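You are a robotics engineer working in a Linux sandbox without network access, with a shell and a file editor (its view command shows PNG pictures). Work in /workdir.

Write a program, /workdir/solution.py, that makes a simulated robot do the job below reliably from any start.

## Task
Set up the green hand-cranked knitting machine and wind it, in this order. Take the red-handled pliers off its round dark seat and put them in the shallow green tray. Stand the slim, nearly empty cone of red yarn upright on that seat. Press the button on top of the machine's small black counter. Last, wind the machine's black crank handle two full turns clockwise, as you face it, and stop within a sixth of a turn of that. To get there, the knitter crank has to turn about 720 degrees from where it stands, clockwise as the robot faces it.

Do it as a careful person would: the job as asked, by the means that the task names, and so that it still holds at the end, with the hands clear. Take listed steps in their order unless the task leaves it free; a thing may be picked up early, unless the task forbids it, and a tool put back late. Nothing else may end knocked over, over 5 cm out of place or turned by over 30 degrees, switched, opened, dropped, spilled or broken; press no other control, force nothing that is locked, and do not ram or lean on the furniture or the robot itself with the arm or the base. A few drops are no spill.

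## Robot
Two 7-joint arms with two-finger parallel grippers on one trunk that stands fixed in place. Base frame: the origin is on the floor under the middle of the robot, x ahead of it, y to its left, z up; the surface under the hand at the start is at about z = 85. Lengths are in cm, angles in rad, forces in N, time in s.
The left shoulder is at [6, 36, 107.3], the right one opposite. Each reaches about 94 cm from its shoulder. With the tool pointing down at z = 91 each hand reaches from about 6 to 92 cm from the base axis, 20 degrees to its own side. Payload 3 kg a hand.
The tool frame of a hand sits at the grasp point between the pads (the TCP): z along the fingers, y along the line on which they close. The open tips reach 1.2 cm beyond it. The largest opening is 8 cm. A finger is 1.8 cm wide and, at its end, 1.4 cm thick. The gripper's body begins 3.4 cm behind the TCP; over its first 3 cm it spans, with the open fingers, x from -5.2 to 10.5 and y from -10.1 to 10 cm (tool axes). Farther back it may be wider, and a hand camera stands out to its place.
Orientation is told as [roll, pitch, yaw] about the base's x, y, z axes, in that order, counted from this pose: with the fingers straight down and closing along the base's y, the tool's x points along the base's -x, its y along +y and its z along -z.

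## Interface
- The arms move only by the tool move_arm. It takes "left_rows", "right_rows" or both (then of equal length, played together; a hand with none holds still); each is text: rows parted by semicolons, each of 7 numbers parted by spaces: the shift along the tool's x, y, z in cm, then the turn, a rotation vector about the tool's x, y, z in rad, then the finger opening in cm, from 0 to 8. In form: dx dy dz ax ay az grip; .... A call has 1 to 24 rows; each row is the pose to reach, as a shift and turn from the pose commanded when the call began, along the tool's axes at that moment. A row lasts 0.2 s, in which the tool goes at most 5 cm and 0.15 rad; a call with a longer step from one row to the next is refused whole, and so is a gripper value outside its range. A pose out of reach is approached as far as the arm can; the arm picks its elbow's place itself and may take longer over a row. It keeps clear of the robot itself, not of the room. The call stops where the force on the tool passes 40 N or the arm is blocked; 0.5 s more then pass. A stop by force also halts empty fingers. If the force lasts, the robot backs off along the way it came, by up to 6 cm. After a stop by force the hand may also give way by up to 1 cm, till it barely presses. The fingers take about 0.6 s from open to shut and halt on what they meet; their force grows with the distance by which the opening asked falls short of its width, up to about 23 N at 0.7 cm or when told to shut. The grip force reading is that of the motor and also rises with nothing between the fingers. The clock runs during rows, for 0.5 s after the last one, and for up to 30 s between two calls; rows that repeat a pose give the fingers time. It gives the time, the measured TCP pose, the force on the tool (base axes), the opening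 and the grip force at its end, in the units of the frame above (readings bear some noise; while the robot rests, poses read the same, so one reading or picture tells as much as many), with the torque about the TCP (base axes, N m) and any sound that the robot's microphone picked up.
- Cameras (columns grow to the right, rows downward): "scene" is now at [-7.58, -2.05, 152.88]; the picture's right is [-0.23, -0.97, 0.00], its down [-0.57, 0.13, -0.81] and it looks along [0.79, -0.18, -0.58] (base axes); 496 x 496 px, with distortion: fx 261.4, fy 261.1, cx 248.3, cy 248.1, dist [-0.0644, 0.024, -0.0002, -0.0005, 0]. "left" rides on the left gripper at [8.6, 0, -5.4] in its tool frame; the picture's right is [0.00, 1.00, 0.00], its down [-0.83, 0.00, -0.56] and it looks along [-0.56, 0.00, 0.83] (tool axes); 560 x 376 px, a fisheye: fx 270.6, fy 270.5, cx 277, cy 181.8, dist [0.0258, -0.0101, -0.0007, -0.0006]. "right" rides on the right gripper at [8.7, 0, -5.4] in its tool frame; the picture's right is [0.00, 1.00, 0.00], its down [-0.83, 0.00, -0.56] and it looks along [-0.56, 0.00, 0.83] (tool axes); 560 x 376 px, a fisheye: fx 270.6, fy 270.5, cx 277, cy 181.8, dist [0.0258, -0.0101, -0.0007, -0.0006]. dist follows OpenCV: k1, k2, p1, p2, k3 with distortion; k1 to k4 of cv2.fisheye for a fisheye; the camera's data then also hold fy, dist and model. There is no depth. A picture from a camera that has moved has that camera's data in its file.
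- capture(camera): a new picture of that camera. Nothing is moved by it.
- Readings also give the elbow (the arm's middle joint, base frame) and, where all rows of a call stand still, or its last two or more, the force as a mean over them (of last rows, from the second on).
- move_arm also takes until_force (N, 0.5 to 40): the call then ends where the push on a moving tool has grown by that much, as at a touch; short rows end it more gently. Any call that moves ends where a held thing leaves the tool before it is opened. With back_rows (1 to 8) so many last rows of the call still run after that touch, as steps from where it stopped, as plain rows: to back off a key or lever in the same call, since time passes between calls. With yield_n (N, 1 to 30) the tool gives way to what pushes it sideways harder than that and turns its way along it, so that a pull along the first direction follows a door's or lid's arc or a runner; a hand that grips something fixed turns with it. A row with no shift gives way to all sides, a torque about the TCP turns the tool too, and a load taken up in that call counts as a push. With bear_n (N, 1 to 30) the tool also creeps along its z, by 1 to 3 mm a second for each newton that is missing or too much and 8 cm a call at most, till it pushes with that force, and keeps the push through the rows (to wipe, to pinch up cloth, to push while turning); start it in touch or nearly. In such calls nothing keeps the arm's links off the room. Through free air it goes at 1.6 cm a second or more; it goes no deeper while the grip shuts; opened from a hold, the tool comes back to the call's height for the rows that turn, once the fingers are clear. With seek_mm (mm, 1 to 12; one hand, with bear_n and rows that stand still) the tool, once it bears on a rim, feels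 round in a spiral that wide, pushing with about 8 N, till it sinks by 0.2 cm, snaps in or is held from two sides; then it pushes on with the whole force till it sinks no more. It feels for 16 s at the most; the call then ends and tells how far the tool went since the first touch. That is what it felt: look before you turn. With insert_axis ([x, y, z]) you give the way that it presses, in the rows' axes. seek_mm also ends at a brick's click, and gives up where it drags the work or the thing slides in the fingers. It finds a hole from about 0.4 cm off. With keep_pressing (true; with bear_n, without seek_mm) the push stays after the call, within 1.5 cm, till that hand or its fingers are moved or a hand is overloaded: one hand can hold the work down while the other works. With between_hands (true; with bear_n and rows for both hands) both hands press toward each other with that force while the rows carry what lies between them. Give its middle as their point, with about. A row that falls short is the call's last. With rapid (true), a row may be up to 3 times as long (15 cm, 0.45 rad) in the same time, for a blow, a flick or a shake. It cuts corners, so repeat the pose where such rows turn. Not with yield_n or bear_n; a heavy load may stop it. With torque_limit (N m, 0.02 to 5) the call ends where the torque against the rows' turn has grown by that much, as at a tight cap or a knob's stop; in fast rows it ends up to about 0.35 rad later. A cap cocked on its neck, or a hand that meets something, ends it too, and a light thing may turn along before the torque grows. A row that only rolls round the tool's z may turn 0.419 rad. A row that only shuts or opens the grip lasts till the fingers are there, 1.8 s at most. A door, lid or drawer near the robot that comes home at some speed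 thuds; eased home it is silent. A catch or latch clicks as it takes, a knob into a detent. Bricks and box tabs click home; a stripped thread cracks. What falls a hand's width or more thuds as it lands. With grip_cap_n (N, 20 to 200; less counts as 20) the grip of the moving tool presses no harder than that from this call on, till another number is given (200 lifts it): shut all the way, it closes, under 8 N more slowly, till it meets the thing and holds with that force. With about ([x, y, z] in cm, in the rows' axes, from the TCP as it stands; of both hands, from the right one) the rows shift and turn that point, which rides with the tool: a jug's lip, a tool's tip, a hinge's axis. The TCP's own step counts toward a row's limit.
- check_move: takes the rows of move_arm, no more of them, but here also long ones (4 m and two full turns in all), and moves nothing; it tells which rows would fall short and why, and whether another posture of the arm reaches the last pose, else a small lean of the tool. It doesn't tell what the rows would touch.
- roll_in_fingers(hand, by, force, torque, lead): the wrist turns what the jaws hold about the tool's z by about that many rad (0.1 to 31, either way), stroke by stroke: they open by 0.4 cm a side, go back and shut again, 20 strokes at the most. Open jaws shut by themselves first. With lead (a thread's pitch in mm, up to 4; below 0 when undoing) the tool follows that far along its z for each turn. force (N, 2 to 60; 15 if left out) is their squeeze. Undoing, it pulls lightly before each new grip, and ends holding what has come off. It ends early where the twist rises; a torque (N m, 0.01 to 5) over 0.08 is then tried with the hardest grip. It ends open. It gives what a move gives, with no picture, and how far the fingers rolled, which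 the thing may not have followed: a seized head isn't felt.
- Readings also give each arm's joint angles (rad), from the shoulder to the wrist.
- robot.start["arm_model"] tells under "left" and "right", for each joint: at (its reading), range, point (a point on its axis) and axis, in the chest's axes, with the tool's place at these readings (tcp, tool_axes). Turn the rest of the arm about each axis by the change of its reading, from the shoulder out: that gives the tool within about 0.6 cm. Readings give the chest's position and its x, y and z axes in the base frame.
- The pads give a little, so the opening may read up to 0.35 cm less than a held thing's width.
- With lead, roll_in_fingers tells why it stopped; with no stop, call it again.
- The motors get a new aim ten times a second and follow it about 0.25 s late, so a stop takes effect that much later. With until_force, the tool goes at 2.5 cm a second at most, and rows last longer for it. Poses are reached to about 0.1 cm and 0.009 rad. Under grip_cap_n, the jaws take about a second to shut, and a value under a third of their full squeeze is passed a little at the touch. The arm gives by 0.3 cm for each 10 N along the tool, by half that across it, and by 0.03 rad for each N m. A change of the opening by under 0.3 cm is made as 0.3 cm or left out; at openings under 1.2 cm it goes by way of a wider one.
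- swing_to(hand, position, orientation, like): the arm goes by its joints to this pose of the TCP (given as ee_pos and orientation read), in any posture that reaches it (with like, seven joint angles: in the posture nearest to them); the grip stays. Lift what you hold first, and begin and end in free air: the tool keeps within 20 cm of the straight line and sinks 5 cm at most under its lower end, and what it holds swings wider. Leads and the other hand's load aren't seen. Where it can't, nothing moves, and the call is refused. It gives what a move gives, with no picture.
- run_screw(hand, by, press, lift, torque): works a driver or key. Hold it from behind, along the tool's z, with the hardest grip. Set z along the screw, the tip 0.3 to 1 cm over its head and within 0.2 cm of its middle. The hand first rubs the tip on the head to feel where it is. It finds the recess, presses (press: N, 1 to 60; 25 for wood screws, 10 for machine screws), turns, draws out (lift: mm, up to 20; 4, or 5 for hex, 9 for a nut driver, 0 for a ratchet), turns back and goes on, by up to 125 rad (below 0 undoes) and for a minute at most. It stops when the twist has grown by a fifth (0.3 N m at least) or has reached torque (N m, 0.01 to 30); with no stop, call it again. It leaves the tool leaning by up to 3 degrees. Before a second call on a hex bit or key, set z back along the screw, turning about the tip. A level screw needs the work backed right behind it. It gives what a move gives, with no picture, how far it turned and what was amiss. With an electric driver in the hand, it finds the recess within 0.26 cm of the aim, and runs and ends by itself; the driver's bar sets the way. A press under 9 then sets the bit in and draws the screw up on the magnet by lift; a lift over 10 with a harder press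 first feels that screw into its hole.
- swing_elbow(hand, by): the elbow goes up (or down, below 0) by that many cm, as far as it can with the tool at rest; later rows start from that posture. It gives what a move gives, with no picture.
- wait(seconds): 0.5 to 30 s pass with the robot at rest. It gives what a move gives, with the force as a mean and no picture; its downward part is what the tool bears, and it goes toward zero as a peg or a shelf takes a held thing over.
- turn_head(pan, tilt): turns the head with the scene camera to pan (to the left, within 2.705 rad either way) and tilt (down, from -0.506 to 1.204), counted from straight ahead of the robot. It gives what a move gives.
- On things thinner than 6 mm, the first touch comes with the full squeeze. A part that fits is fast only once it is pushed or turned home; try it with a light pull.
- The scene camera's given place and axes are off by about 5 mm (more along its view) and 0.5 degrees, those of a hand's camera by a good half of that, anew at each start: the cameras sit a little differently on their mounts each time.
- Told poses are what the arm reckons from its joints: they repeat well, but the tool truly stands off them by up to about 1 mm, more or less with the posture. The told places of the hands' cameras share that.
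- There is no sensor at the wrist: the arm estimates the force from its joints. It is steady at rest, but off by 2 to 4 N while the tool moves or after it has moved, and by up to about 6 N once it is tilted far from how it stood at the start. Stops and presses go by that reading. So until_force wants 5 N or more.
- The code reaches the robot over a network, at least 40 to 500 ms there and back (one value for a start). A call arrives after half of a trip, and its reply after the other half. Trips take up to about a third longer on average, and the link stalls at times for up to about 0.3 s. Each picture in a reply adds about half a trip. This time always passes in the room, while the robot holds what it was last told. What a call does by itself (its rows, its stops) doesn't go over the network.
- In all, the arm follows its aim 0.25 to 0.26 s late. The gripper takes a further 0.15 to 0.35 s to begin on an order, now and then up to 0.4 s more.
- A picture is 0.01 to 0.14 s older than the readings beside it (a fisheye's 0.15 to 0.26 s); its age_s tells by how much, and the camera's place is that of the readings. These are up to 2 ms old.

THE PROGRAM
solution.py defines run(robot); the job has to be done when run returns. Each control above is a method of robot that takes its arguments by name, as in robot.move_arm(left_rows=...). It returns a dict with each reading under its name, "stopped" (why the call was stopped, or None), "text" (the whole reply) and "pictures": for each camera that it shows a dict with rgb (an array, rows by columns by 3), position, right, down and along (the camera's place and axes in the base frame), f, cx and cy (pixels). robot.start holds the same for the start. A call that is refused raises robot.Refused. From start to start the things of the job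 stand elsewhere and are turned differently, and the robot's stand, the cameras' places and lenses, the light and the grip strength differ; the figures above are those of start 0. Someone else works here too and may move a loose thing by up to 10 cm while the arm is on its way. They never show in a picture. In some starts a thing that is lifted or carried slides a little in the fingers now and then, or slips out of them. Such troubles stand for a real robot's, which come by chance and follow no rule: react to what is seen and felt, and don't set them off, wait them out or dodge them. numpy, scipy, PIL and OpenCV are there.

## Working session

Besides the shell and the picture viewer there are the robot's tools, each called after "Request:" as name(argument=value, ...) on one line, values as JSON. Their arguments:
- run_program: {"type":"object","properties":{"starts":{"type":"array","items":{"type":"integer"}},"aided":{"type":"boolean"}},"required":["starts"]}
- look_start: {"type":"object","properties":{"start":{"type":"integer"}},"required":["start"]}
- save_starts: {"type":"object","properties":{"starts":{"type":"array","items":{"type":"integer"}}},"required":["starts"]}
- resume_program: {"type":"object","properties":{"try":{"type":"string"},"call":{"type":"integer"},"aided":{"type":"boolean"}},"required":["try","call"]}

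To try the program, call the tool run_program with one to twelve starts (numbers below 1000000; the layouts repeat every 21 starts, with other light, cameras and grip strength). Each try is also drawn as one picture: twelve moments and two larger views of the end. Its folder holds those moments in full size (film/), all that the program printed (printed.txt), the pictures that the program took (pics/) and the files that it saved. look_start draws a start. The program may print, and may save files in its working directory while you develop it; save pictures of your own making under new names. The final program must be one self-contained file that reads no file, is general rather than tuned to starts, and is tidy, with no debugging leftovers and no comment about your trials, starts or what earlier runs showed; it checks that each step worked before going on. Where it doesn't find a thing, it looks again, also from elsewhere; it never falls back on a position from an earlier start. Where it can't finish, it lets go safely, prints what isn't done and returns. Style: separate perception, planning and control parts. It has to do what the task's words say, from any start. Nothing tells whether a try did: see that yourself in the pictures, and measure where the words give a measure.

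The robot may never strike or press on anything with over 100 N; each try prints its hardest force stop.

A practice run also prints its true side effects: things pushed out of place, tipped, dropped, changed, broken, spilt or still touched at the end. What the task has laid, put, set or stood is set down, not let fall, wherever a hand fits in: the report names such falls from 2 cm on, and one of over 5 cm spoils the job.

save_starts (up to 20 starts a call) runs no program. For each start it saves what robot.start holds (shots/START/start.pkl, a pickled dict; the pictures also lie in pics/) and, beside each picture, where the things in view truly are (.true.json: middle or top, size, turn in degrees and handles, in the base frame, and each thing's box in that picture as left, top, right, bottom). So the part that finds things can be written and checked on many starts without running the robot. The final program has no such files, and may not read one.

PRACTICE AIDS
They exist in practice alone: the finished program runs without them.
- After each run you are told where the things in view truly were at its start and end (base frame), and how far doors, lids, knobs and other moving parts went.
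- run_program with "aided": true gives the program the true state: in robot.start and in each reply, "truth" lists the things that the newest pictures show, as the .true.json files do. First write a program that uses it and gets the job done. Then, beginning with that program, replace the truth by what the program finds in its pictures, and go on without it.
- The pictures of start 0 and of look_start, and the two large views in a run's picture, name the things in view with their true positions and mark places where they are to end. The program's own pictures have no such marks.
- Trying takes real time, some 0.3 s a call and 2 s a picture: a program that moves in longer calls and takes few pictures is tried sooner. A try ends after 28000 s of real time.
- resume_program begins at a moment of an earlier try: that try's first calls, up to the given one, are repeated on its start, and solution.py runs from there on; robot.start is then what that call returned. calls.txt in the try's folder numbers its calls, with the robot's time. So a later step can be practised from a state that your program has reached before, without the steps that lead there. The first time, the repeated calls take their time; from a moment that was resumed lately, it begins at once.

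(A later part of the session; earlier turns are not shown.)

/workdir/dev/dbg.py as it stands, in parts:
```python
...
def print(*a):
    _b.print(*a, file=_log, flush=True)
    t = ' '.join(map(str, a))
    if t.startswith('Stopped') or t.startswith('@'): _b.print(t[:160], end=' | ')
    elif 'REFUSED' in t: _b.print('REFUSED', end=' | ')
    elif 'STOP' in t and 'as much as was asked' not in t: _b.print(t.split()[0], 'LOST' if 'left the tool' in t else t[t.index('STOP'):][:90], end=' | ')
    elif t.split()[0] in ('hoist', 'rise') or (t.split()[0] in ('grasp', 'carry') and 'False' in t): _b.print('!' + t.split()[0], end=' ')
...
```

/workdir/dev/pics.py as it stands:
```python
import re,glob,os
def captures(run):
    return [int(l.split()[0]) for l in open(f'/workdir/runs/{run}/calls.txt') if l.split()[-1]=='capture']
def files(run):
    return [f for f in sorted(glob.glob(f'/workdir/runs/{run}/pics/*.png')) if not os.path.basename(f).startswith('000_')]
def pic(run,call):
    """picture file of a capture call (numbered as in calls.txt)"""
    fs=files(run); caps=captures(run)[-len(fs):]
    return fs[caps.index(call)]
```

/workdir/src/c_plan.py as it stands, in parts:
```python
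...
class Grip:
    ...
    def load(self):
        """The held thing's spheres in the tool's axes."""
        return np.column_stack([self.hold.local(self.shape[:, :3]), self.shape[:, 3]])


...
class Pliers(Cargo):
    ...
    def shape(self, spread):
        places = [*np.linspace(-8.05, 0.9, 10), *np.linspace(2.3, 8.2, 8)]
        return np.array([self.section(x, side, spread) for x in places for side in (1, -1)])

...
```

Request:
run_program(starts=[184,185,186,187,188,189,190,191,192,193,194,195])

```text
start 184: the program ran to its end; ended at 275 s after 139 calls; force stops 0; side effects: passed tray was pushed out of place; picture: runs/055_start184/film.png
truly, at the start (base frame, cm): pliers middle [86.8, -4.9, 87.9], turned 90.0 degrees; passed sample tray top [53.7, 26.3, 85.4], turned 96.0 degrees; nearly empty cone middle [56.7, -13.9, 93.7], turned 72.0 degrees; knitter supply seat top [86.0, -5.0, 87.1], turned -90.0 degrees; knitter zero button middle [74.0, -18.5, 91.6], slid to -0.0 (shut 0.0, open 0.4); knitter crank middle [67.8, -32.0, 99.0], turned to 0.0 degrees (shut 0.0, open 360.0); knitter cam ring middle [87.0, -32.1, 110.3], turned to 0.0 degrees (shut 0.0, open 360.0); passed sample tray middle [53.7, 26.3, 86.7], turned 96.0 degrees; wax ring middle [44.0, -6.4, 85.8], turned 90.0 degrees; hand winder platter middle [73.0, 45.5, 98.7], turned to 0.0 degrees (shut 0.0, open 360.0); hand winder crank middle [61.7, 45.5, 90.2], turned to 0.0 degrees (shut 0.0, open 360.0)
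truly, at the end (base frame, cm): pliers middle [48.0, 28.4, 86.2], turned -66.0 degrees; passed sample tray top [48.6, 28.7, 85.4], turned 114.0 degrees; nearly empty cone middle [86.0, -5.0, 95.8], turned 74.0 degrees; knitter supply seat top [86.0, -5.0, 87.1], turned -90.0 degrees; knitter zero button middle [74.0, -18.5, 91.6], slid to -0.0 (shut 0.0, open 0.4); knitter crank middle [67.8, -31.8, 99.0], turned to 722.7 degrees (shut 0.0, open 360.0)
truly, parts that move: knitter zero button slides from 0 (shut) to 4 (open) mm: -0 at the start, -0 to 4 on the way, -0 at the end; knitter crank turns from 0 (shut) to 360 (open) degrees: 0 at the start, 0 to 722.7 on the way, 722.7 at the end; knitter cam ring turns from 0 (shut) to 360 (open) degrees: 0 at the start, 0 to 0 on the way, 0 at the end; hand winder platter turns from 0 (shut) to 360 (open) degrees: 0 at the start, 0 to 0 on the way, 0 at the end; hand winder crank turns from 0 (shut) to 360 (open) degrees: 0 at the start, 0 to 0 on the way, 0 at the end; guides drawer slides from 0 (shut) to 360 (open) mm: 0 at the start, 0 to 0 on the way, 0 at the end

start 185: the program ran to its end; ended at 261 s after 129 calls; force stops 0; side effects: none; picture: runs/055_start185/film.png
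truly, at the start (base frame, cm): pliers middle [77.6, 4.3, 87.9], turned 166.0 degrees; passed sample tray top [41.5, 39.1, 85.4], turned -109.0 degrees; nearly empty cone middle [43.6, -14.1, 93.7], turned 81.0 degrees; knitter supply seat top [76.0, 5.0, 87.1], turned -90.0 degrees; knitter zero button middle [64.0, -8.5, 91.6], slid to -0.0 (shut 0.0, open 0.4); knitter crank middle [57.8, -22.0, 99.0], turned to 0.0 degrees (shut 0.0, open 360.0); knitter cam ring middle [77.0, -22.1, 110.3], turned to 0.0 degrees (shut 0.0, open 360.0); hand winder platter middle [63.0, 55.5, 98.7], turned to 0.0 degrees (shut 0.0, open 360.0); wax ring middle [34.0, -8.5, 85.8], turned 90.0 degrees
truly, at the end (base frame, cm): pliers middle [43.4, 39.0, 86.2], turned 44.0 degrees; passed sample tray top [41.5, 39.1, 85.4], turned -109.0 degrees; nearly empty cone middle [75.9, 5.5, 95.8], turned 111.0 degrees; knitter supply seat top [76.0, 5.0, 87.1], turned -90.0 degrees; knitter zero button middle [64.0, -8.5, 91.6], slid to -0.0 (shut 0.0, open 0.4); knitter crank middle [57.8, -22.0, 99.0], turned to 719.8 degrees (shut 0.0, open 360.0); hand winder platter middle [63.0, 55.5, 98.7], turned to 0.0 degrees (shut 0.0, open 360.0); hand winder crank middle [51.7, 55.5, 90.2], turned to 0.0 degrees (shut 0.0, open 360.0); passed sample tray middle [41.5, 39.1, 86.7], turned -109.0 degrees
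truly, parts that move: knitter zero button slides from 0 (shut) to 4 (open) mm: -0 at the start, -0 to 4 on the way, -0 at the end; knitter crank turns from 0 (shut) to 360 (open) degrees: 0 at the start, 0 to 719.8 on the way, 719.8 at the end; knitter cam ring turns from 0 (shut) to 360 (open) degrees: 0 at the start, 0 to 0 on the way, 0 at the end; hand winder platter turns from 0 (shut) to 360 (open) degrees: 0 at the start, 0 to 0 on the way, 0 at the end; hand winder crank turns from 0 (shut) to 360 (open) degrees: 0 at the start, 0 to 0 on the way, 0 at the end; guides drawer slides from 0 (shut) to 360 (open) mm: 0 at the start, 0 to 0 on the way, 0 at the end

start 186: the program ran to its end; ended at 250 s after 134 calls; force stops 0; side effects: none; picture: runs/055_start186/film.png
truly, at the start (base frame, cm): pliers middle [87.4, 0.6, 87.9], turned -97.0 degrees; passed sample tray top [48.0, 26.7, 85.4], turned -163.0 degrees; nearly empty cone middle [60.3, 0.1, 93.7], turned 169.0 degrees; knitter supply seat top [86.0, 0.0, 87.1], turned -90.0 degrees; knitter zero button middle [74.0, -13.5, 91.6], slid to -0.0 (shut 0.0, open 0.4); knitter crank middle [67.8, -27.0, 99.0], turned to 0.0 degrees (shut 0.0, open 360.0); passed sample tray middle [48.0, 26.7, 86.7], turned -163.0 degrees; wax ring middle [44.0, -20.5, 85.8], turned 90.0 degrees; hand winder platter middle [73.0, 50.5, 98.7], turned to 0.0 degrees (shut 0.0, open 360.0); knitter cam ring middle [87.0, -27.2, 110.3], turned to 0.0 degrees (shut 0.0, open 360.0); hand winder crank middle [61.7, 50.5, 90.2], turned to 0.0 degrees (shut 0.0, open 360.0)
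truly, at the end (base frame, cm): pliers middle [47.6, 26.6, 86.2], turned -140.0 degrees; passed sample tray top [48.0, 26.7, 85.4], turned -163.0 degrees; nearly empty cone middle [86.1, -0.5, 95.8], turned -176.0 degrees; knitter supply seat top [86.0, 0.0, 87.1], turned -90.0 degrees; knitter zero button middle [74.0, -13.5, 91.6], slid to -0.0 (shut 0.0, open 0.4); knitter crank middle [67.8, -27.2, 99.0], turned to 717.0 degrees (shut 0.0, open 360.0)
truly, parts that move: knitter zero button slides from 0 (shut) to 4 (open) mm: -0 at the start, -0 to 4 on the way, -0 at the end; knitter crank turns from 0 (shut) to 360 (open) degrees: 0 at the start, 0 to 717 on the way, 717 at the end; hand winder platter turns from 0 (shut) to 360 (open) degrees: 0 at the start, 0 to 0 on the way, 0 at the end; knitter cam ring turns from 0 (shut) to 360 (open) degrees: 0 at the start, 0 to 0 on the way, 0 at the end; hand winder crank turns from 0 (shut) to 360 (open) degrees: 0 at the start, 0 to 0 on the way, 0 at the end; guides drawer slides from 0 (shut) to 360 (open) mm: 0 at the start, 0 to 0 on the way, 0 at the end

start 187: the program ran to its end; ended at 220 s after 126 calls; force stops 0; side effects: none; picture: runs/055_start187/film.png
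truly, at the start (base frame, cm): pliers middle [78.0, -14.9, 87.9], turned -171.0 degrees; passed sample tray top [35.1, 15.7, 85.4], turned -105.0 degrees; nearly empty cone middle [42.0, -44.2, 93.7], turned -175.0 degrees; knitter supply seat top [76.0, -15.0, 87.1], turned -90.0 degrees; knitter zero button middle [64.0, -28.5, 91.6], slid to -0.0 (shut 0.0, open 0.4); knitter crank middle [57.8, -42.0, 99.0], turned to 0.0 degrees (shut 0.0, open 360.0); wax ring middle [39.0, -32.0, 85.8], turned 90.0 degrees; knitter cam ring middle [77.0, -42.1, 110.3], turned to 0.0 degrees (shut 0.0, open 360.0)
truly, at the end (base frame, cm): pliers middle [33.7, 16.2, 86.2], turned -132.0 degrees; passed sample tray top [35.1, 15.8, 85.4], turned -105.0 degrees; nearly empty cone middle [76.5, -15.2, 95.8], turned -128.0 degrees; knitter supply seat top [76.0, -15.0, 87.1], turned -90.0 degrees; knitter zero button middle [64.0, -28.5, 91.6], slid to -0.0 (shut 0.0, open 0.4); knitter crank middle [57.8, -42.0, 99.0], turned to 719.1 degrees (shut 0.0, open 360.0); yarn cone middle [39.0, 77.0, 93.7], turned -99.0 degrees; hand winder platter middle [63.0, 35.5, 98.7], turned to 0.0 degrees (shut 0.0, open 360.0); hand winder crank middle [51.7, 35.5, 90.2], turned to 0.0 degrees (shut 0.0, open 360.0)
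truly, parts that move: knitter zero button slides from 0 (shut) to 4 (open) mm: -0 at the start, -0 to 4 on the way, -0 at the end; knitter crank turns from 0 (shut) to 360 (open) degrees: 0 at the start, 0 to 719.1 on the way, 719.1 at the end; knitter cam ring turns from 0 (shut) to 360 (open) degrees: 0 at the start, 0 to 0 on the way, 0 at the end; hand winder platter turns from 0 (shut) to 360 (open) degrees: 0 at the start, 0 to 0 on the way, 0 at the end; hand winder crank turns from 0 (shut) to 360 (open) degrees: 0 at the start, 0 to 0 on the way, 0 at the end; guides drawer slides from 0 (shut) to 360 (open) mm: 0 at the start, 0 to 0 on the way, 0 at the end

start 188: the program ran to its end; ended at 310 s after 171 calls; force stops 0; side effects: none; picture: runs/055_start188/film.png
truly, at the start (base frame, cm): pliers middle [85.1, 1.8, 87.9], turned -99.0 degrees; passed sample tray top [59.7, 15.2, 85.4], turned -4.0 degrees; nearly empty cone middle [66.4, -13.9, 93.7], turned -36.0 degrees; knitter supply seat top [86.0, 0.0, 87.1], turned -90.0 degrees; knitter zero button middle [74.0, -13.5, 91.6], slid to -0.0 (shut 0.0, open 0.4); knitter crank middle [67.8, -27.0, 99.0], turned to 0.0 degrees (shut 0.0, open 360.0); knitter cam ring middle [87.0, -27.2, 110.3], turned to 0.0 degrees (shut 0.0, open 360.0); passed sample tray middle [59.7, 15.2, 86.7], turned -4.0 degrees; wax ring middle [44.0, -13.5, 85.8], turned 90.0 degrees
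truly, at the end (base frame, cm): pliers middle [61.1, 15.3, 86.2], turned 19.0 degrees; passed sample tray top [59.7, 15.1, 85.4], turned -4.0 degrees; nearly empty cone middle [86.6, 0.8, 95.8], turned -36.0 degrees; knitter supply seat top [86.0, 0.0, 87.1], turned -90.0 degrees; knitter zero button middle [74.0, -13.5, 91.6], slid to -0.0 (shut 0.0, open 0.4); knitter crank middle [67.8, -27.0, 99.0], turned to 720.1 degrees (shut 0.0, open 360.0)
truly, parts that move: knitter zero button slides from 0 (shut) to 4 (open) mm: -0 at the start, -0 to 4 on the way, -0 at the end; knitter crank turns from 0 (shut) to 360 (open) degrees: 0 at the start, 0 to 720.1 on the way, 720.1 at the end; knitter cam ring turns from 0 (shut) to 360 (open) degrees: 0 at the start, 0 to 0 on the way, 0 at the end; guides drawer slides from 0 (shut) to 360 (open) mm: 0 at the start, 0 to 0 on the way, 0 at the end; hand winder platter turns from 0 (shut) to 360 (open) degrees: 0 at the start, 0 to 0 on the way, 0 at the end; hand winder crank turns from 0 (shut) to 360 (open) degrees: 0 at the start, 0 to 0 on the way, 0 at the end

start 189: the program ran to its end; ended at 246 s after 128 calls; force stops 0; side effects: none; picture: runs/055_start189/film.png
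truly, at the start (base frame, cm): pliers middle [85.5, 1.6, 87.9], turned 19.0 degrees; passed sample tray top [56.7, 8.8, 85.4], turned 82.0 degrees; nearly empty cone middle [49.8, -40.9, 93.7], turned 80.0 degrees; knitter supply seat top [86.0, 0.0, 87.1], turned -90.0 degrees; knitter zero button middle [74.0, -13.5, 91.6], slid to -0.0 (shut 0.0, open 0.4); knitter crank middle [67.8, -27.0, 99.0], turned to 0.0 degrees (shut 0.0, open 360.0); passed sample tray middle [56.7, 8.8, 86.7], turned 82.0 degrees; wax ring middle [44.0, -29.5, 85.8], turned 90.0 degrees; knitter cam ring middle [87.0, -27.1, 110.3], turned to 0.0 degrees (shut 0.0, open 360.0)
truly, at the end (base frame, cm): pliers middle [58.6, 9.1, 86.2], turned 55.0 degrees; passed sample tray top [56.7, 8.8, 85.4], turned 82.0 degrees; nearly empty cone middle [85.9, -0.1, 95.8], turned 110.0 degrees; knitter supply seat top [86.0, 0.0, 87.1], turned -90.0 degrees; knitter zero button middle [74.0, -13.5, 91.6], slid to -0.0 (shut 0.0, open 0.4); knitter crank middle [67.8, -26.9, 99.0], turned to 720.8 degrees (shut 0.0, open 360.0)
truly, parts that move: knitter zero button slides from 0 (shut) to 4 (open) mm: -0 at the start, -0 to 4 on the way, -0 at the end; knitter crank turns from 0 (shut) to 360 (open) degrees: 0 at the start, 0 to 720.8 on the way, 720.8 at the end; knitter cam ring turns from 0 (shut) to 360 (open) degrees: 0 at the start, 0 to 0 on the way, 0 at the end; hand winder platter turns from 0 (shut) to 360 (open) degrees: 0 at the start, 0 to 0 on the way, 0 at the end; hand winder crank turns from 0 (shut) to 360 (open) degrees: 0 at the start, 0 to 0 on the way, 0 at the end; guides drawer slides from 0 (shut) to 360 (open) mm: 0 at the start, 0 to 0 on the way, 0 at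 the end

start 190: the program ran to its end; ended at 245 s after 134 calls; force stops 0; side effects: none; picture: runs/055_start190/film.png
truly, at the start (base frame, cm): pliers middle [92.3, 9.8, 87.9], turned -138.0 degrees; passed sample tray top [71.8, 32.0, 85.4], turned -88.0 degrees; nearly empty cone middle [58.5, -5.0, 93.7], turned -87.0 degrees; knitter supply seat top [91.0, 10.0, 87.1], turned -90.0 degrees; knitter zero button middle [79.0, -3.5, 91.6], slid to -0.0 (shut 0.0, open 0.4); knitter crank middle [72.8, -17.0, 99.0], turned to 0.0 degrees (shut 0.0, open 360.0); knitter cam ring middle [92.0, -17.2, 110.3], turned to 0.0 degrees (shut 0.0, open 360.0)
truly, at the end (base frame, cm): pliers middle [71.0, 31.4, 86.2], turned -89.0 degrees; passed sample tray top [71.8, 32.0, 85.4], turned -88.0 degrees; nearly empty cone middle [91.0, 10.3, 95.8], turned -26.0 degrees; knitter supply seat top [91.0, 10.0, 87.1], turned -90.0 degrees; knitter zero button middle [79.0, -3.5, 91.6], slid to -0.0 (shut 0.0, open 0.4); knitter crank middle [72.8, -16.9, 99.0], turned to 721.5 degrees (shut 0.0, open 360.0)
truly, parts that move: knitter zero button slides from 0 (shut) to 4 (open) mm: -0 at the start, -0 to 4 on the way, -0 at the end; knitter crank turns from 0 (shut) to 360 (open) degrees: 0 at the start, 0 to 721.5 on the way, 721.5 at the end; knitter cam ring turns from 0 (shut) to 360 (open) degrees: 0 at the start, 0 to 0 on the way, 0 at the end; guides drawer slides from 0 (shut) to 360 (open) mm: 0 at the start, 0 to 0 on the way, 0 at the end; hand winder crank turns from 0 (shut) to 360 (open) degrees: 0 at the start, 0 to 0 on the way, 0 at the end; hand winder platter turns from 0 (shut) to 360 (open) degrees: 0 at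 the start, 0 to 0 on the way, 0 at the end

start 191: the program ran to its end; ended at 287 s after 162 calls; force stops 0; side effects: none; picture: runs/055_start191/film.png
truly, at the start (base frame, cm): pliers middle [84.8, 24.2, 87.9], turned 117.0 degrees; passed sample tray top [49.2, 65.3, 85.4], turned -10.0 degrees; nearly empty cone middle [60.4, 23.7, 93.7], turned -39.0 degrees; knitter supply seat top [86.0, 25.0, 87.1], turned -90.0 degrees; knitter zero button middle [74.0, 11.5, 91.6], slid to -0.0 (shut 0.0, open 0.4); knitter crank middle [67.8, -2.0, 99.0], turned to 0.0 degrees (shut 0.0, open 360.0); knitter cam ring middle [87.0, -2.2, 110.3], turned to 0.0 degrees (shut 0.0, open 360.0); wax ring middle [44.0, 22.8, 85.8], turned 90.0 degrees
truly, at the end (base frame, cm): pliers middle [48.7, 65.4, 86.2], turned -163.0 degrees; passed sample tray top [49.2, 65.3, 85.4], turned -10.0 degrees; nearly empty cone middle [86.1, 24.8, 95.8], turned -25.0 degrees; knitter supply seat top [86.0, 25.0, 87.1], turned -90.0 degrees; knitter zero button middle [74.0, 11.5, 91.6], slid to -0.0 (shut 0.0, open 0.4); knitter crank middle [67.8, -2.1, 99.0], turned to 719.2 degrees (shut 0.0, open 360.0)
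truly, parts that move: knitter zero button slides from 0 (shut) to 4 (open) mm: -0 at the start, -0 to 4 on the way, -0 at the end; knitter crank turns from 0 (shut) to 360 (open) degrees: 0 at the start, 0 to 719.2 on the way, 719.2 at the end; knitter cam ring turns from 0 (shut) to 360 (open) degrees: 0 at the start, 0 to 0 on the way, 0 at the end; guides drawer slides from 0 (shut) to 360 (open) mm: 0 at the start, 0 to 0 on the way, 0 at the end; hand winder crank turns from 0 (shut) to 360 (open) degrees: 0 at the start, 0 to 0 on the way, 0 at the end; hand winder platter turns from 0 (shut) to 360 (open) degrees: 0 at the start, 0 to 0 on the way, 0 at the end

start 192: the program ran to its end; ended at 263 s after 141 calls; force stops 0; side effects: none; picture: runs/055_start192/film.png
truly, at the start (base frame, cm): pliers middle [96.8, 25.1, 87.9], turned 90.0 degrees; passed sample tray top [73.0, 48.8, 85.4], turned -179.0 degrees; nearly empty cone middle [63.8, 3.4, 93.7], turned 28.0 degrees; knitter supply seat top [96.0, 25.0, 87.1], turned -90.0 degrees; knitter zero button middle [84.0, 11.5, 91.6], slid to -0.0 (shut 0.0, open 0.4); knitter crank middle [77.8, -2.0, 99.0], turned to 0.0 degrees (shut 0.0, open 360.0); knitter cam ring middle [97.0, -2.2, 110.3], turned to 0.0 degrees (shut 0.0, open 360.0); wax ring middle [54.0, 3.5, 85.8], turned 90.0 degrees
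truly, at the end (base frame, cm): pliers middle [73.1, 50.4, 86.2], turned 155.0 degrees; passed sample tray top [73.0, 48.8, 85.4], turned -179.0 degrees; nearly empty cone middle [96.1, 25.0, 95.8], turned 102.0 degrees; knitter supply seat top [96.0, 25.0, 87.1], turned -90.0 degrees; knitter zero button middle [84.0, 11.5, 91.6], slid to -0.0 (shut 0.0, open 0.4); knitter crank middle [77.8, -2.1, 99.0], turned to 718.9 degrees (shut 0.0, open 360.0)
truly, parts that move: knitter zero button slides from 0 (shut) to 4 (open) mm: -0 at the start, -0 to 4 on the way, -0 at the end; knitter crank turns from 0 (shut) to 360 (open) degrees: 0 at the start, 0 to 718.9 on the way, 718.9 at the end; knitter cam ring turns from 0 (shut) to 360 (open) degrees: 0 at the start, 0 to 0 on the way, 0 at the end; guides drawer slides from 0 (shut) to 360 (open) mm: 0 at the start, 0 to 0 on the way, 0 at the end; hand winder crank turns from 0 (shut) to 360 (open) degrees: 0 at the start, 0 to 0 on the way, 0 at the end; hand winder platter turns from 0 (shut) to 360 (open) degrees: 0 at the start, 0 to 0 on the way, 0 at the end

start 193: the program ran to its end; ended at 368 s after 231 calls; force stops 0; side effects: none; picture: runs/055_start193/film.png
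truly, at the start (base frame, cm): pliers middle [77.7, -13.9, 87.9], turned 76.0 degrees; passed sample tray top [34.5, -7.5, 85.4], turned 52.0 degrees; nearly empty cone middle [34.4, -47.6, 93.7], turned 149.0 degrees; knitter supply seat top [76.0, -15.0, 87.1], turned -90.0 degrees; knitter zero button middle [64.0, -28.5, 91.6], slid to -0.0 (shut 0.0, open 0.4); knitter crank middle [57.8, -42.0, 99.0], turned to 0.0 degrees (shut 0.0, open 360.0); knitter cam ring middle [77.0, -42.1, 110.3], turned to 0.0 degrees (shut 0.0, open 360.0); wax ring middle [34.0, -36.3, 85.8], turned 90.0 degrees; passed sample tray middle [34.5, -7.5, 86.7], turned 52.0 degrees
truly, at the end (base frame, cm): pliers middle [34.6, -6.9, 86.2], turned 79.0 degrees; passed sample tray top [34.5, -7.5, 85.4], turned 52.0 degrees; nearly empty cone middle [76.1, -15.0, 95.8], turned -118.0 degrees; knitter supply seat top [76.0, -15.0, 87.1], turned -90.0 degrees; knitter zero button middle [64.0, -28.5, 91.6], slid to -0.0 (shut 0.0, open 0.4); knitter crank middle [57.8, -42.0, 99.0], turned to 719.3 degrees (shut 0.0, open 360.0); yarn cone middle [39.0, 77.0, 93.7], turned -99.0 degrees; hand winder platter middle [63.0, 35.5, 98.7], turned to 0.0 degrees (shut 0.0, open 360.0); wax ring middle [34.0, -36.3, 85.8], turned 90.0 degrees; hand winder crank middle [51.7, 35.5, 90.2], turned to 0.0 degrees (shut 0.0, open 360.0)
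truly, parts that move: knitter zero button slides from 0 (shut) to 4 (open) mm: -0 at the start, -0 to 4 on the way, -0 at the end; knitter crank turns from 0 (shut) to 360 (open) degrees: 0 at the start, 0 to 719.3 on the way, 719.3 at the end; knitter cam ring turns from 0 (shut) to 360 (open) degrees: 0 at the start, 0 to 0 on the way, 0 at the end; hand winder platter turns from 0 (shut) to 360 (open) degrees: 0 at the start, 0 to 0 on the way, 0 at the end; hand winder crank turns from 0 (shut) to 360 (open) degrees: 0 at the start, 0 to 0 on the way, 0 at the end; guides drawer slides from 0 (shut) to 360 (open) mm: 0 at the start, 0 to 0 on the way, 0 at the end

start 194: the program ran to its end; ended at 281 s after 146 calls; force stops 0; side effects: none; picture: runs/055_start194/film.png
truly, at the start (base frame, cm): pliers middle [81.7, -5.3, 87.9], turned -127.0 degrees; passed sample tray top [43.6, 32.7, 85.4], turned 122.0 degrees; nearly empty cone middle [60.4, -5.2, 93.7], turned 12.0 degrees; knitter supply seat top [81.0, -5.0, 87.1], turned -90.0 degrees; knitter zero button middle [69.0, -18.5, 91.6], slid to -0.0 (shut 0.0, open 0.4); knitter crank middle [62.8, -32.0, 99.0], turned to 0.0 degrees (shut 0.0, open 360.0); knitter cam ring middle [82.0, -32.2, 110.3], turned to 0.0 degrees (shut 0.0, open 360.0); wax ring middle [39.0, -5.1, 85.8], turned 90.0 degrees
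truly, at the end (base frame, cm): pliers middle [42.4, 32.3, 86.2], turned -84.0 degrees; passed sample tray top [43.6, 32.7, 85.4], turned 122.0 degrees; nearly empty cone middle [81.0, -4.9, 95.8], turned 42.0 degrees; knitter supply seat top [81.0, -5.0, 87.1], turned -90.0 degrees; knitter zero button middle [69.0, -18.5, 91.6], slid to -0.0 (shut 0.0, open 0.4); knitter crank middle [62.8, -32.1, 99.0], turned to 719.3 degrees (shut 0.0, open 360.0); hand winder crank middle [56.7, 45.5, 90.2], turned to 0.0 degrees (shut 0.0, open 360.0); hand winder platter middle [68.0, 45.5, 98.7], turned to 0.0 degrees (shut 0.0, open 360.0)
truly, parts that move: knitter zero button slides from 0 (shut) to 4 (open) mm: -0 at the start, -0 to 4 on the way, -0 at the end; knitter crank turns from 0 (shut) to 360 (open) degrees: 0 at the start, 0 to 719.3 on the way, 719.3 at the end; knitter cam ring turns from 0 (shut) to 360 (open) degrees: 0 at the start, 0 to 0 on the way, 0 at the end; hand winder platter turns from 0 (shut) to 360 (open) degrees: 0 at the start, 0 to 0 on the way, 0 at the end; hand winder crank turns from 0 (shut) to 360 (open) degrees: 0 at the start, 0 to 0 on the way, 0 at the end; guides drawer slides from 0 (shut) to 360 (open) mm: 0 at the start, 0 to 0 on the way, 0 at the end

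start 195: the program ran to its end; ended at 202 s after 116 calls; force stops 0; side effects: none; picture: runs/055_start195/film.png
truly, at the start (base frame, cm): pliers middle [79.7, -1.1, 87.9], turned 105.0 degrees; passed sample tray top [46.3, 16.1, 85.4], turned 88.0 degrees; nearly empty cone middle [60.8, -6.8, 93.7], turned 94.0 degrees; knitter supply seat top [81.0, 0.0, 87.1], turned -90.0 degrees; knitter zero button middle [69.0, -13.5, 91.6], slid to -0.0 (shut 0.0, open 0.4); knitter crank middle [62.8, -27.0, 99.0], turned to 0.0 degrees (shut 0.0, open 360.0); passed sample tray middle [46.3, 16.1, 86.7], turned 88.0 degrees; knitter cam ring middle [82.0, -27.2, 110.3], turned to 0.0 degrees (shut 0.0, open 360.0); wax ring middle [39.0, -24.8, 85.8], turned 90.0 degrees
truly, at the end (base frame, cm): pliers middle [48.2, 16.4, 86.2], turned 61.0 degrees; passed sample tray top [46.3, 16.1, 85.4], turned 88.0 degrees; nearly empty cone middle [80.9, -0.2, 95.8], turned 110.0 degrees; knitter supply seat top [81.0, 0.0, 87.1], turned -90.0 degrees; knitter zero button middle [69.0, -13.5, 91.6], slid to -0.0 (shut 0.0, open 0.4); knitter crank middle [62.8, -27.1, 99.0], turned to 719.3 degrees (shut 0.0, open 360.0); hand winder crank middle [56.7, 50.5, 90.2], turned to 0.0 degrees (shut 0.0, open 360.0); hand winder platter middle [68.0, 50.5, 98.7], turned to 0.0 degrees (shut 0.0, open 360.0)
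truly, parts that move: knitter zero button slides from 0 (shut) to 4 (open) mm: -0 at the start, -0 to 4 on the way, -0 at the end; knitter crank turns from 0 (shut) to 360 (open) degrees: 0 at the start, 0 to 719.3 on the way, 719.3 at the end; knitter cam ring turns from 0 (shut) to 360 (open) degrees: 0 at the start, 0 to 0 on the way, 0 at the end; hand winder platter turns from 0 (shut) to 360 (open) degrees: 0 at the start, 0 to 0 on the way, 0 at the end; hand winder crank turns from 0 (shut) to 360 (open) degrees: 0 at the start, 0 to 0 on the way, 0 at the end; guides drawer slides from 0 (shut) to 360 (open) mm: 0 at the start, 0 to 0 on the way, 0 at the end
```

```bash
cd /workdir && cat dev/calls.sh; bash dev/calls.sh 055_start184 25 80; ls runs/055_start184/pics | head -50; cat dev/sheet.py
```

```text
sed -n "$2,$3p" runs/$1/calls.txt | sed 's/ s move_arm/m/; s/ s capture/C/; s/ s swing_to/s/; s/ s wait/W/; s/ s turn_head/H/' | tr '\n' ';'; echo
25 53.1m;26 55.0m;27 56.5m;28 56.8C;29 64.1s;30 65.0m;31 65.3C;32 67.0m;33 67.2C;34 70.3m;35 73.9m;36 75.1m;37 76.7m;38 82.2m;39 84.3m;40 84.5C;41 87.2m;42 87.4C;43 89.7m;44 92.1m;45 92.3C;46 94.8m;47 96.8m;48 98.3m;49 99.9m;50 101.8m;51 103.3m;52 103.6C;53 107.0s;54 109.1s;55 110.0m;56 110.2C;57 112.1m;58 112.3C;59 116.6m;60 120.0m;61 121.6m;62 123.0m;63 123.2C;64 125.4m;65 125.6C;66 127.7m;67 128.0C;68 130.1m;69 130.3C;70 132.4m;71 132.6C;72 134.4m;73 136.9m;74 138.7m;75 140.2m;76 142.7m;77 142.9C;78 146.1s;79 148.7s;80 150.6s;
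000_left.json
000_left.png
000_right.json
000_right.png
000_scene.json
000_scene.png
007_scene.json
007_scene.png
009_right.json
009_right.png
014_left.json
014_left.png
018_left.json
018_left.png
022_left.json
022_left.png
024_left.json
024_left.png
035_left.json
035_left.png
039_left.json
039_left.png
041_left.json
041_left.png
051_left.json
051_left.png
053_left.json
053_left.png
057_left.json
057_left.png
066_left.json
066_left.png
071_left.json
071_left.png
073_left.json
073_left.png
080_left.json
080_left.png
082_left.json
082_left.png
084_left.json
084_left.png
087_left.json
087_left.png
089_left.json
089_left.png
096_left.json
096_left.png
110_right.json
110_right.png
import sys; sys.path.insert(0,'/workdir/dev')
from pics import pic
import cv2, numpy as np
run=sys.argv[1]; ims=[]
for c in sys.argv[2:]:
    im=cv2.resize(cv2.imread(pic(run,int(c))),(380,255),interpolation=cv2.INTER_AREA); cv2.putText(im,c,(30,30),0,0.9,(255,0,255),2); ims.append(im)
while len(ims)%4: ims.append(ims[0]*0)
cv2.imwrite('/tmp/show.png', np.vstack([np.hstack(ims[i:i+4]) for i in range(0,len(ims),4)]))
```

View /workdir/runs/055_start184/film.png

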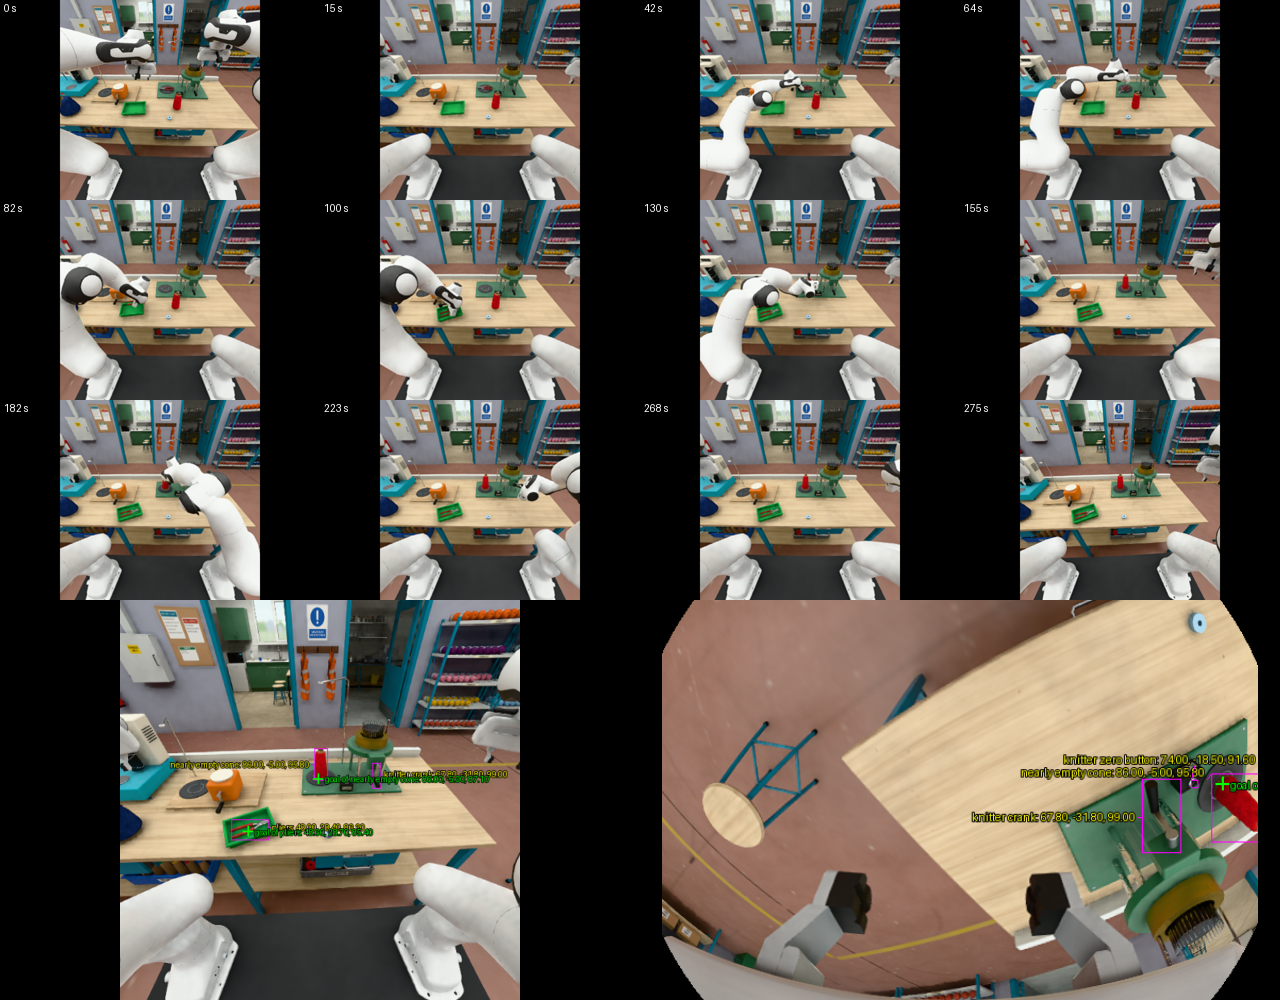

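```bash
cd /workdir && cat dev/show.py; python dev/show.py 055_start184 31 33 40 42 45 52; python - <<'P'
import json
for n in ('039','041','051','053','057','066'):
    d=json.load(open(f'runs/055_start184/pics/{n}_left.json')); print(n, {k:d[k] for k in d if k in ('position','along','right')})
P
```

```text
import sys; sys.path.insert(0,'/workdir/dev')
from pics import pic
import cv2, numpy as np
run=sys.argv[1]; ims=[cv2.resize(cv2.imread(pic(run,int(c))),(700,470)) for c in sys.argv[2:]]
if len(ims)%2 and len(ims)>1: ims.append(ims[0]*0)
cv2.imwrite('/tmp/show.png', ims[0] if len(ims)==1 else np.vstack([np.hstack(ims[i:i+2]) for i in range(0,len(ims),2)]))
039 {'position': [84.93, -5.48, 108.55], 'right': [-0.6619, -0.7495, 0.0002], 'along': [-0.1389, 0.1224, -0.9827]}
041 {'position': [86.0, -6.5, 100.84], 'right': [-0.662, -0.7495, 0.0015], 'along': [-0.1324, 0.115, -0.9845]}
051 {'position': [53.19, 31.51, 100.17], 'right': [0.9939, 0.1107, -0.0041], 'along': [0.0155, -0.1761, -0.9843]}
053 {'position': [53.17, 31.5, 110.43], 'right': [0.9939, 0.1105, -0.0047], 'along': [0.015, -0.1763, -0.9843]}
057 {'position': [46.72, 33.39, 100.18], 'right': [0.9116, 0.4109, 0.0057], 'along': [0.0794, -0.1628, -0.9834]}
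066 {'position': [47.73, 31.27, 107.29], 'right': [0.9115, 0.4115, -0.0028], 'along': [0.0707, -0.1631, -0.9841]}
```

View /tmp/show.png

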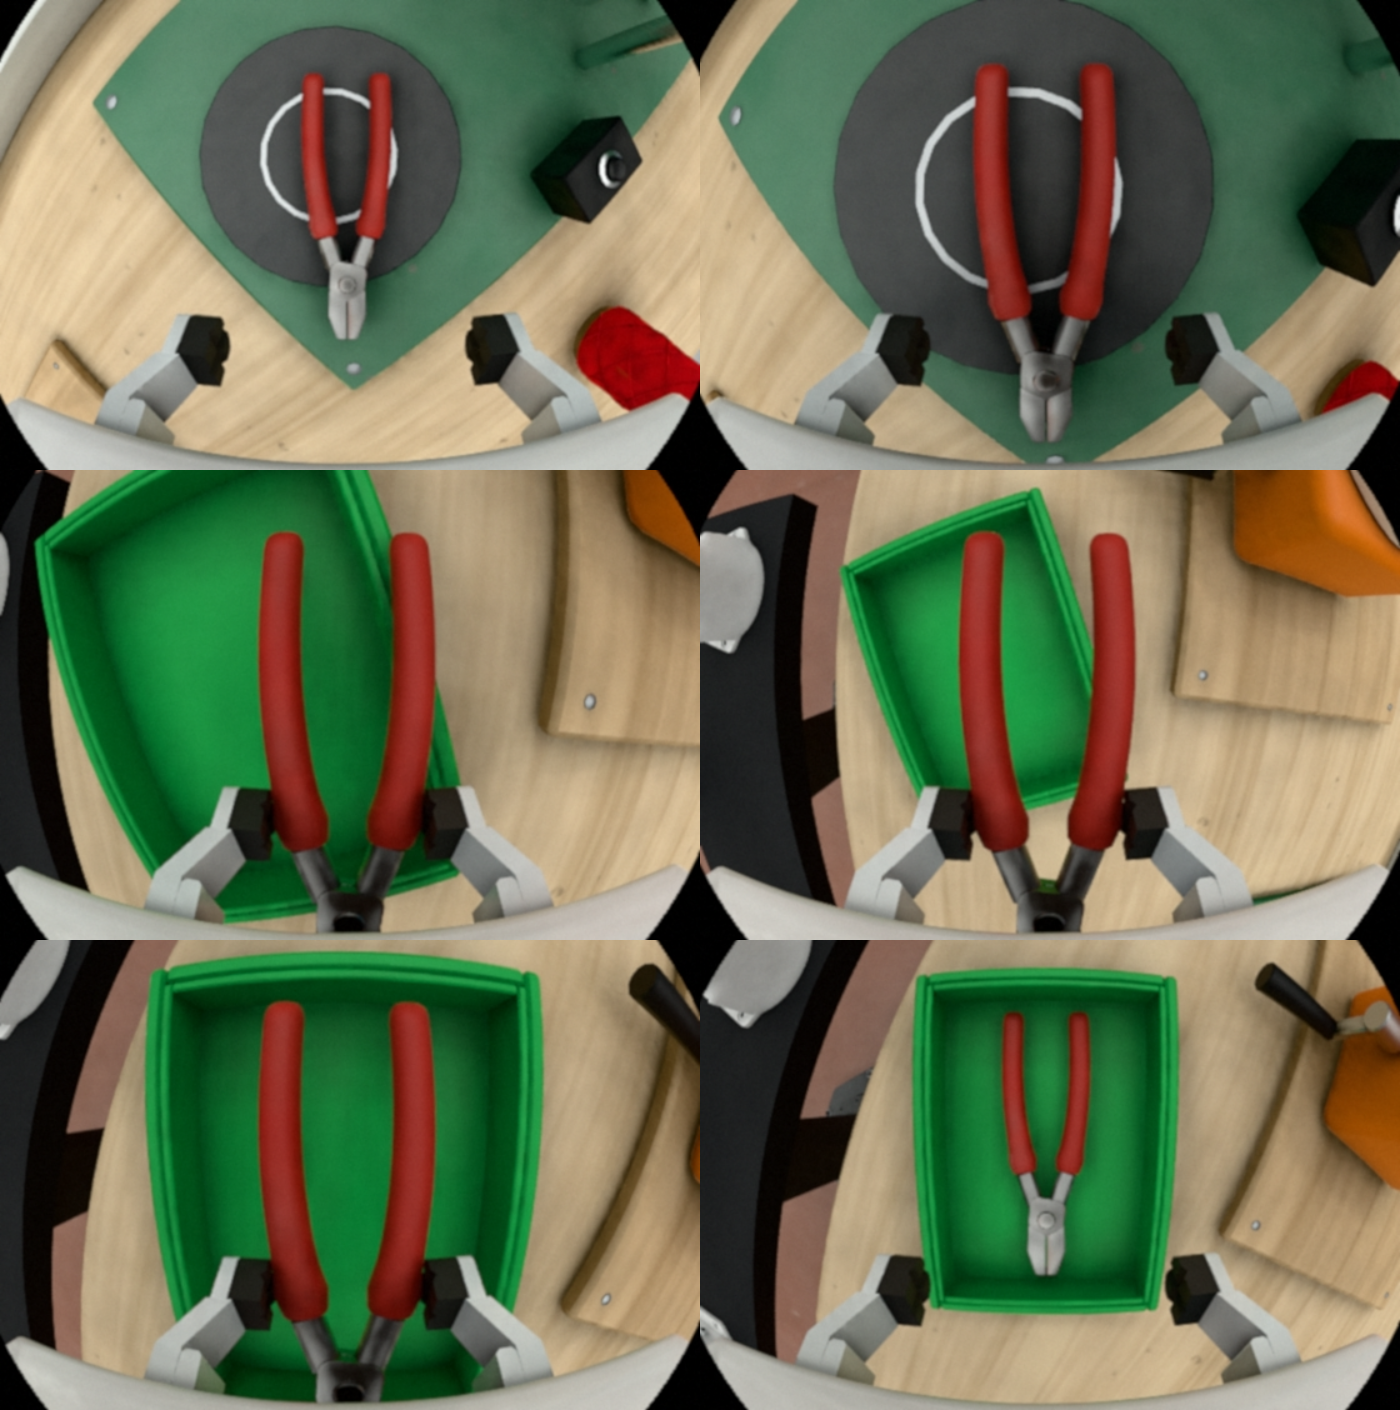

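```bash
cd /workdir && ls runs/055_start184/film runs/055_start184; sed -n 34,42p runs/055_start184/calls.txt; python - <<'P'
import cv2,glob,numpy as np
fs=sorted(glob.glob('runs/055_start184/film/*'))
ims=[cv2.imread(f) for f in fs if f.endswith('png') or f.endswith('jpg')]
print([i.shape for i in ims])
def crop(i):
    h=i.shape[0]; s=h/496
    return cv2.resize(i[int(150*s):int(330*s),int(80*s):int(320*s)],(720,540),interpolation=cv2.INTER_CUBIC)
cv2.imwrite('/tmp/show.png',np.vstack([np.hstack([crop(ims[1]),crop(ims[3])]),np.hstack([crop(ims[4]),crop(ims[5])])]))
P
```

```text
runs/055_start184:
calls.txt
film
film.png
pics
printed.txt
solution.py

runs/055_start184/film:
00_0s.png
01_15s.png
02_42s.png
03_64s.png
04_82s.png
05_100s.png
06_130s.png
07_155s.png
08_182s.png
09_223s.png
10_268s.png
11_275s.png
34 70.3 s move_arm
35 73.9 s move_arm
36 75.1 s move_arm
37 76.7 s move_arm
38 82.2 s move_arm
39 84.3 s move_arm
40 84.5 s capture
41 87.2 s move_arm
42 87.4 s capture
[(400, 640, 3), (400, 640, 3), (400, 640, 3), (400, 640, 3), (400, 640, 3), (400, 640, 3), (400, 640, 3), (400, 640, 3), (400, 640, 3), (400, 640, 3), (400, 640, 3), (400, 640, 3)]
```

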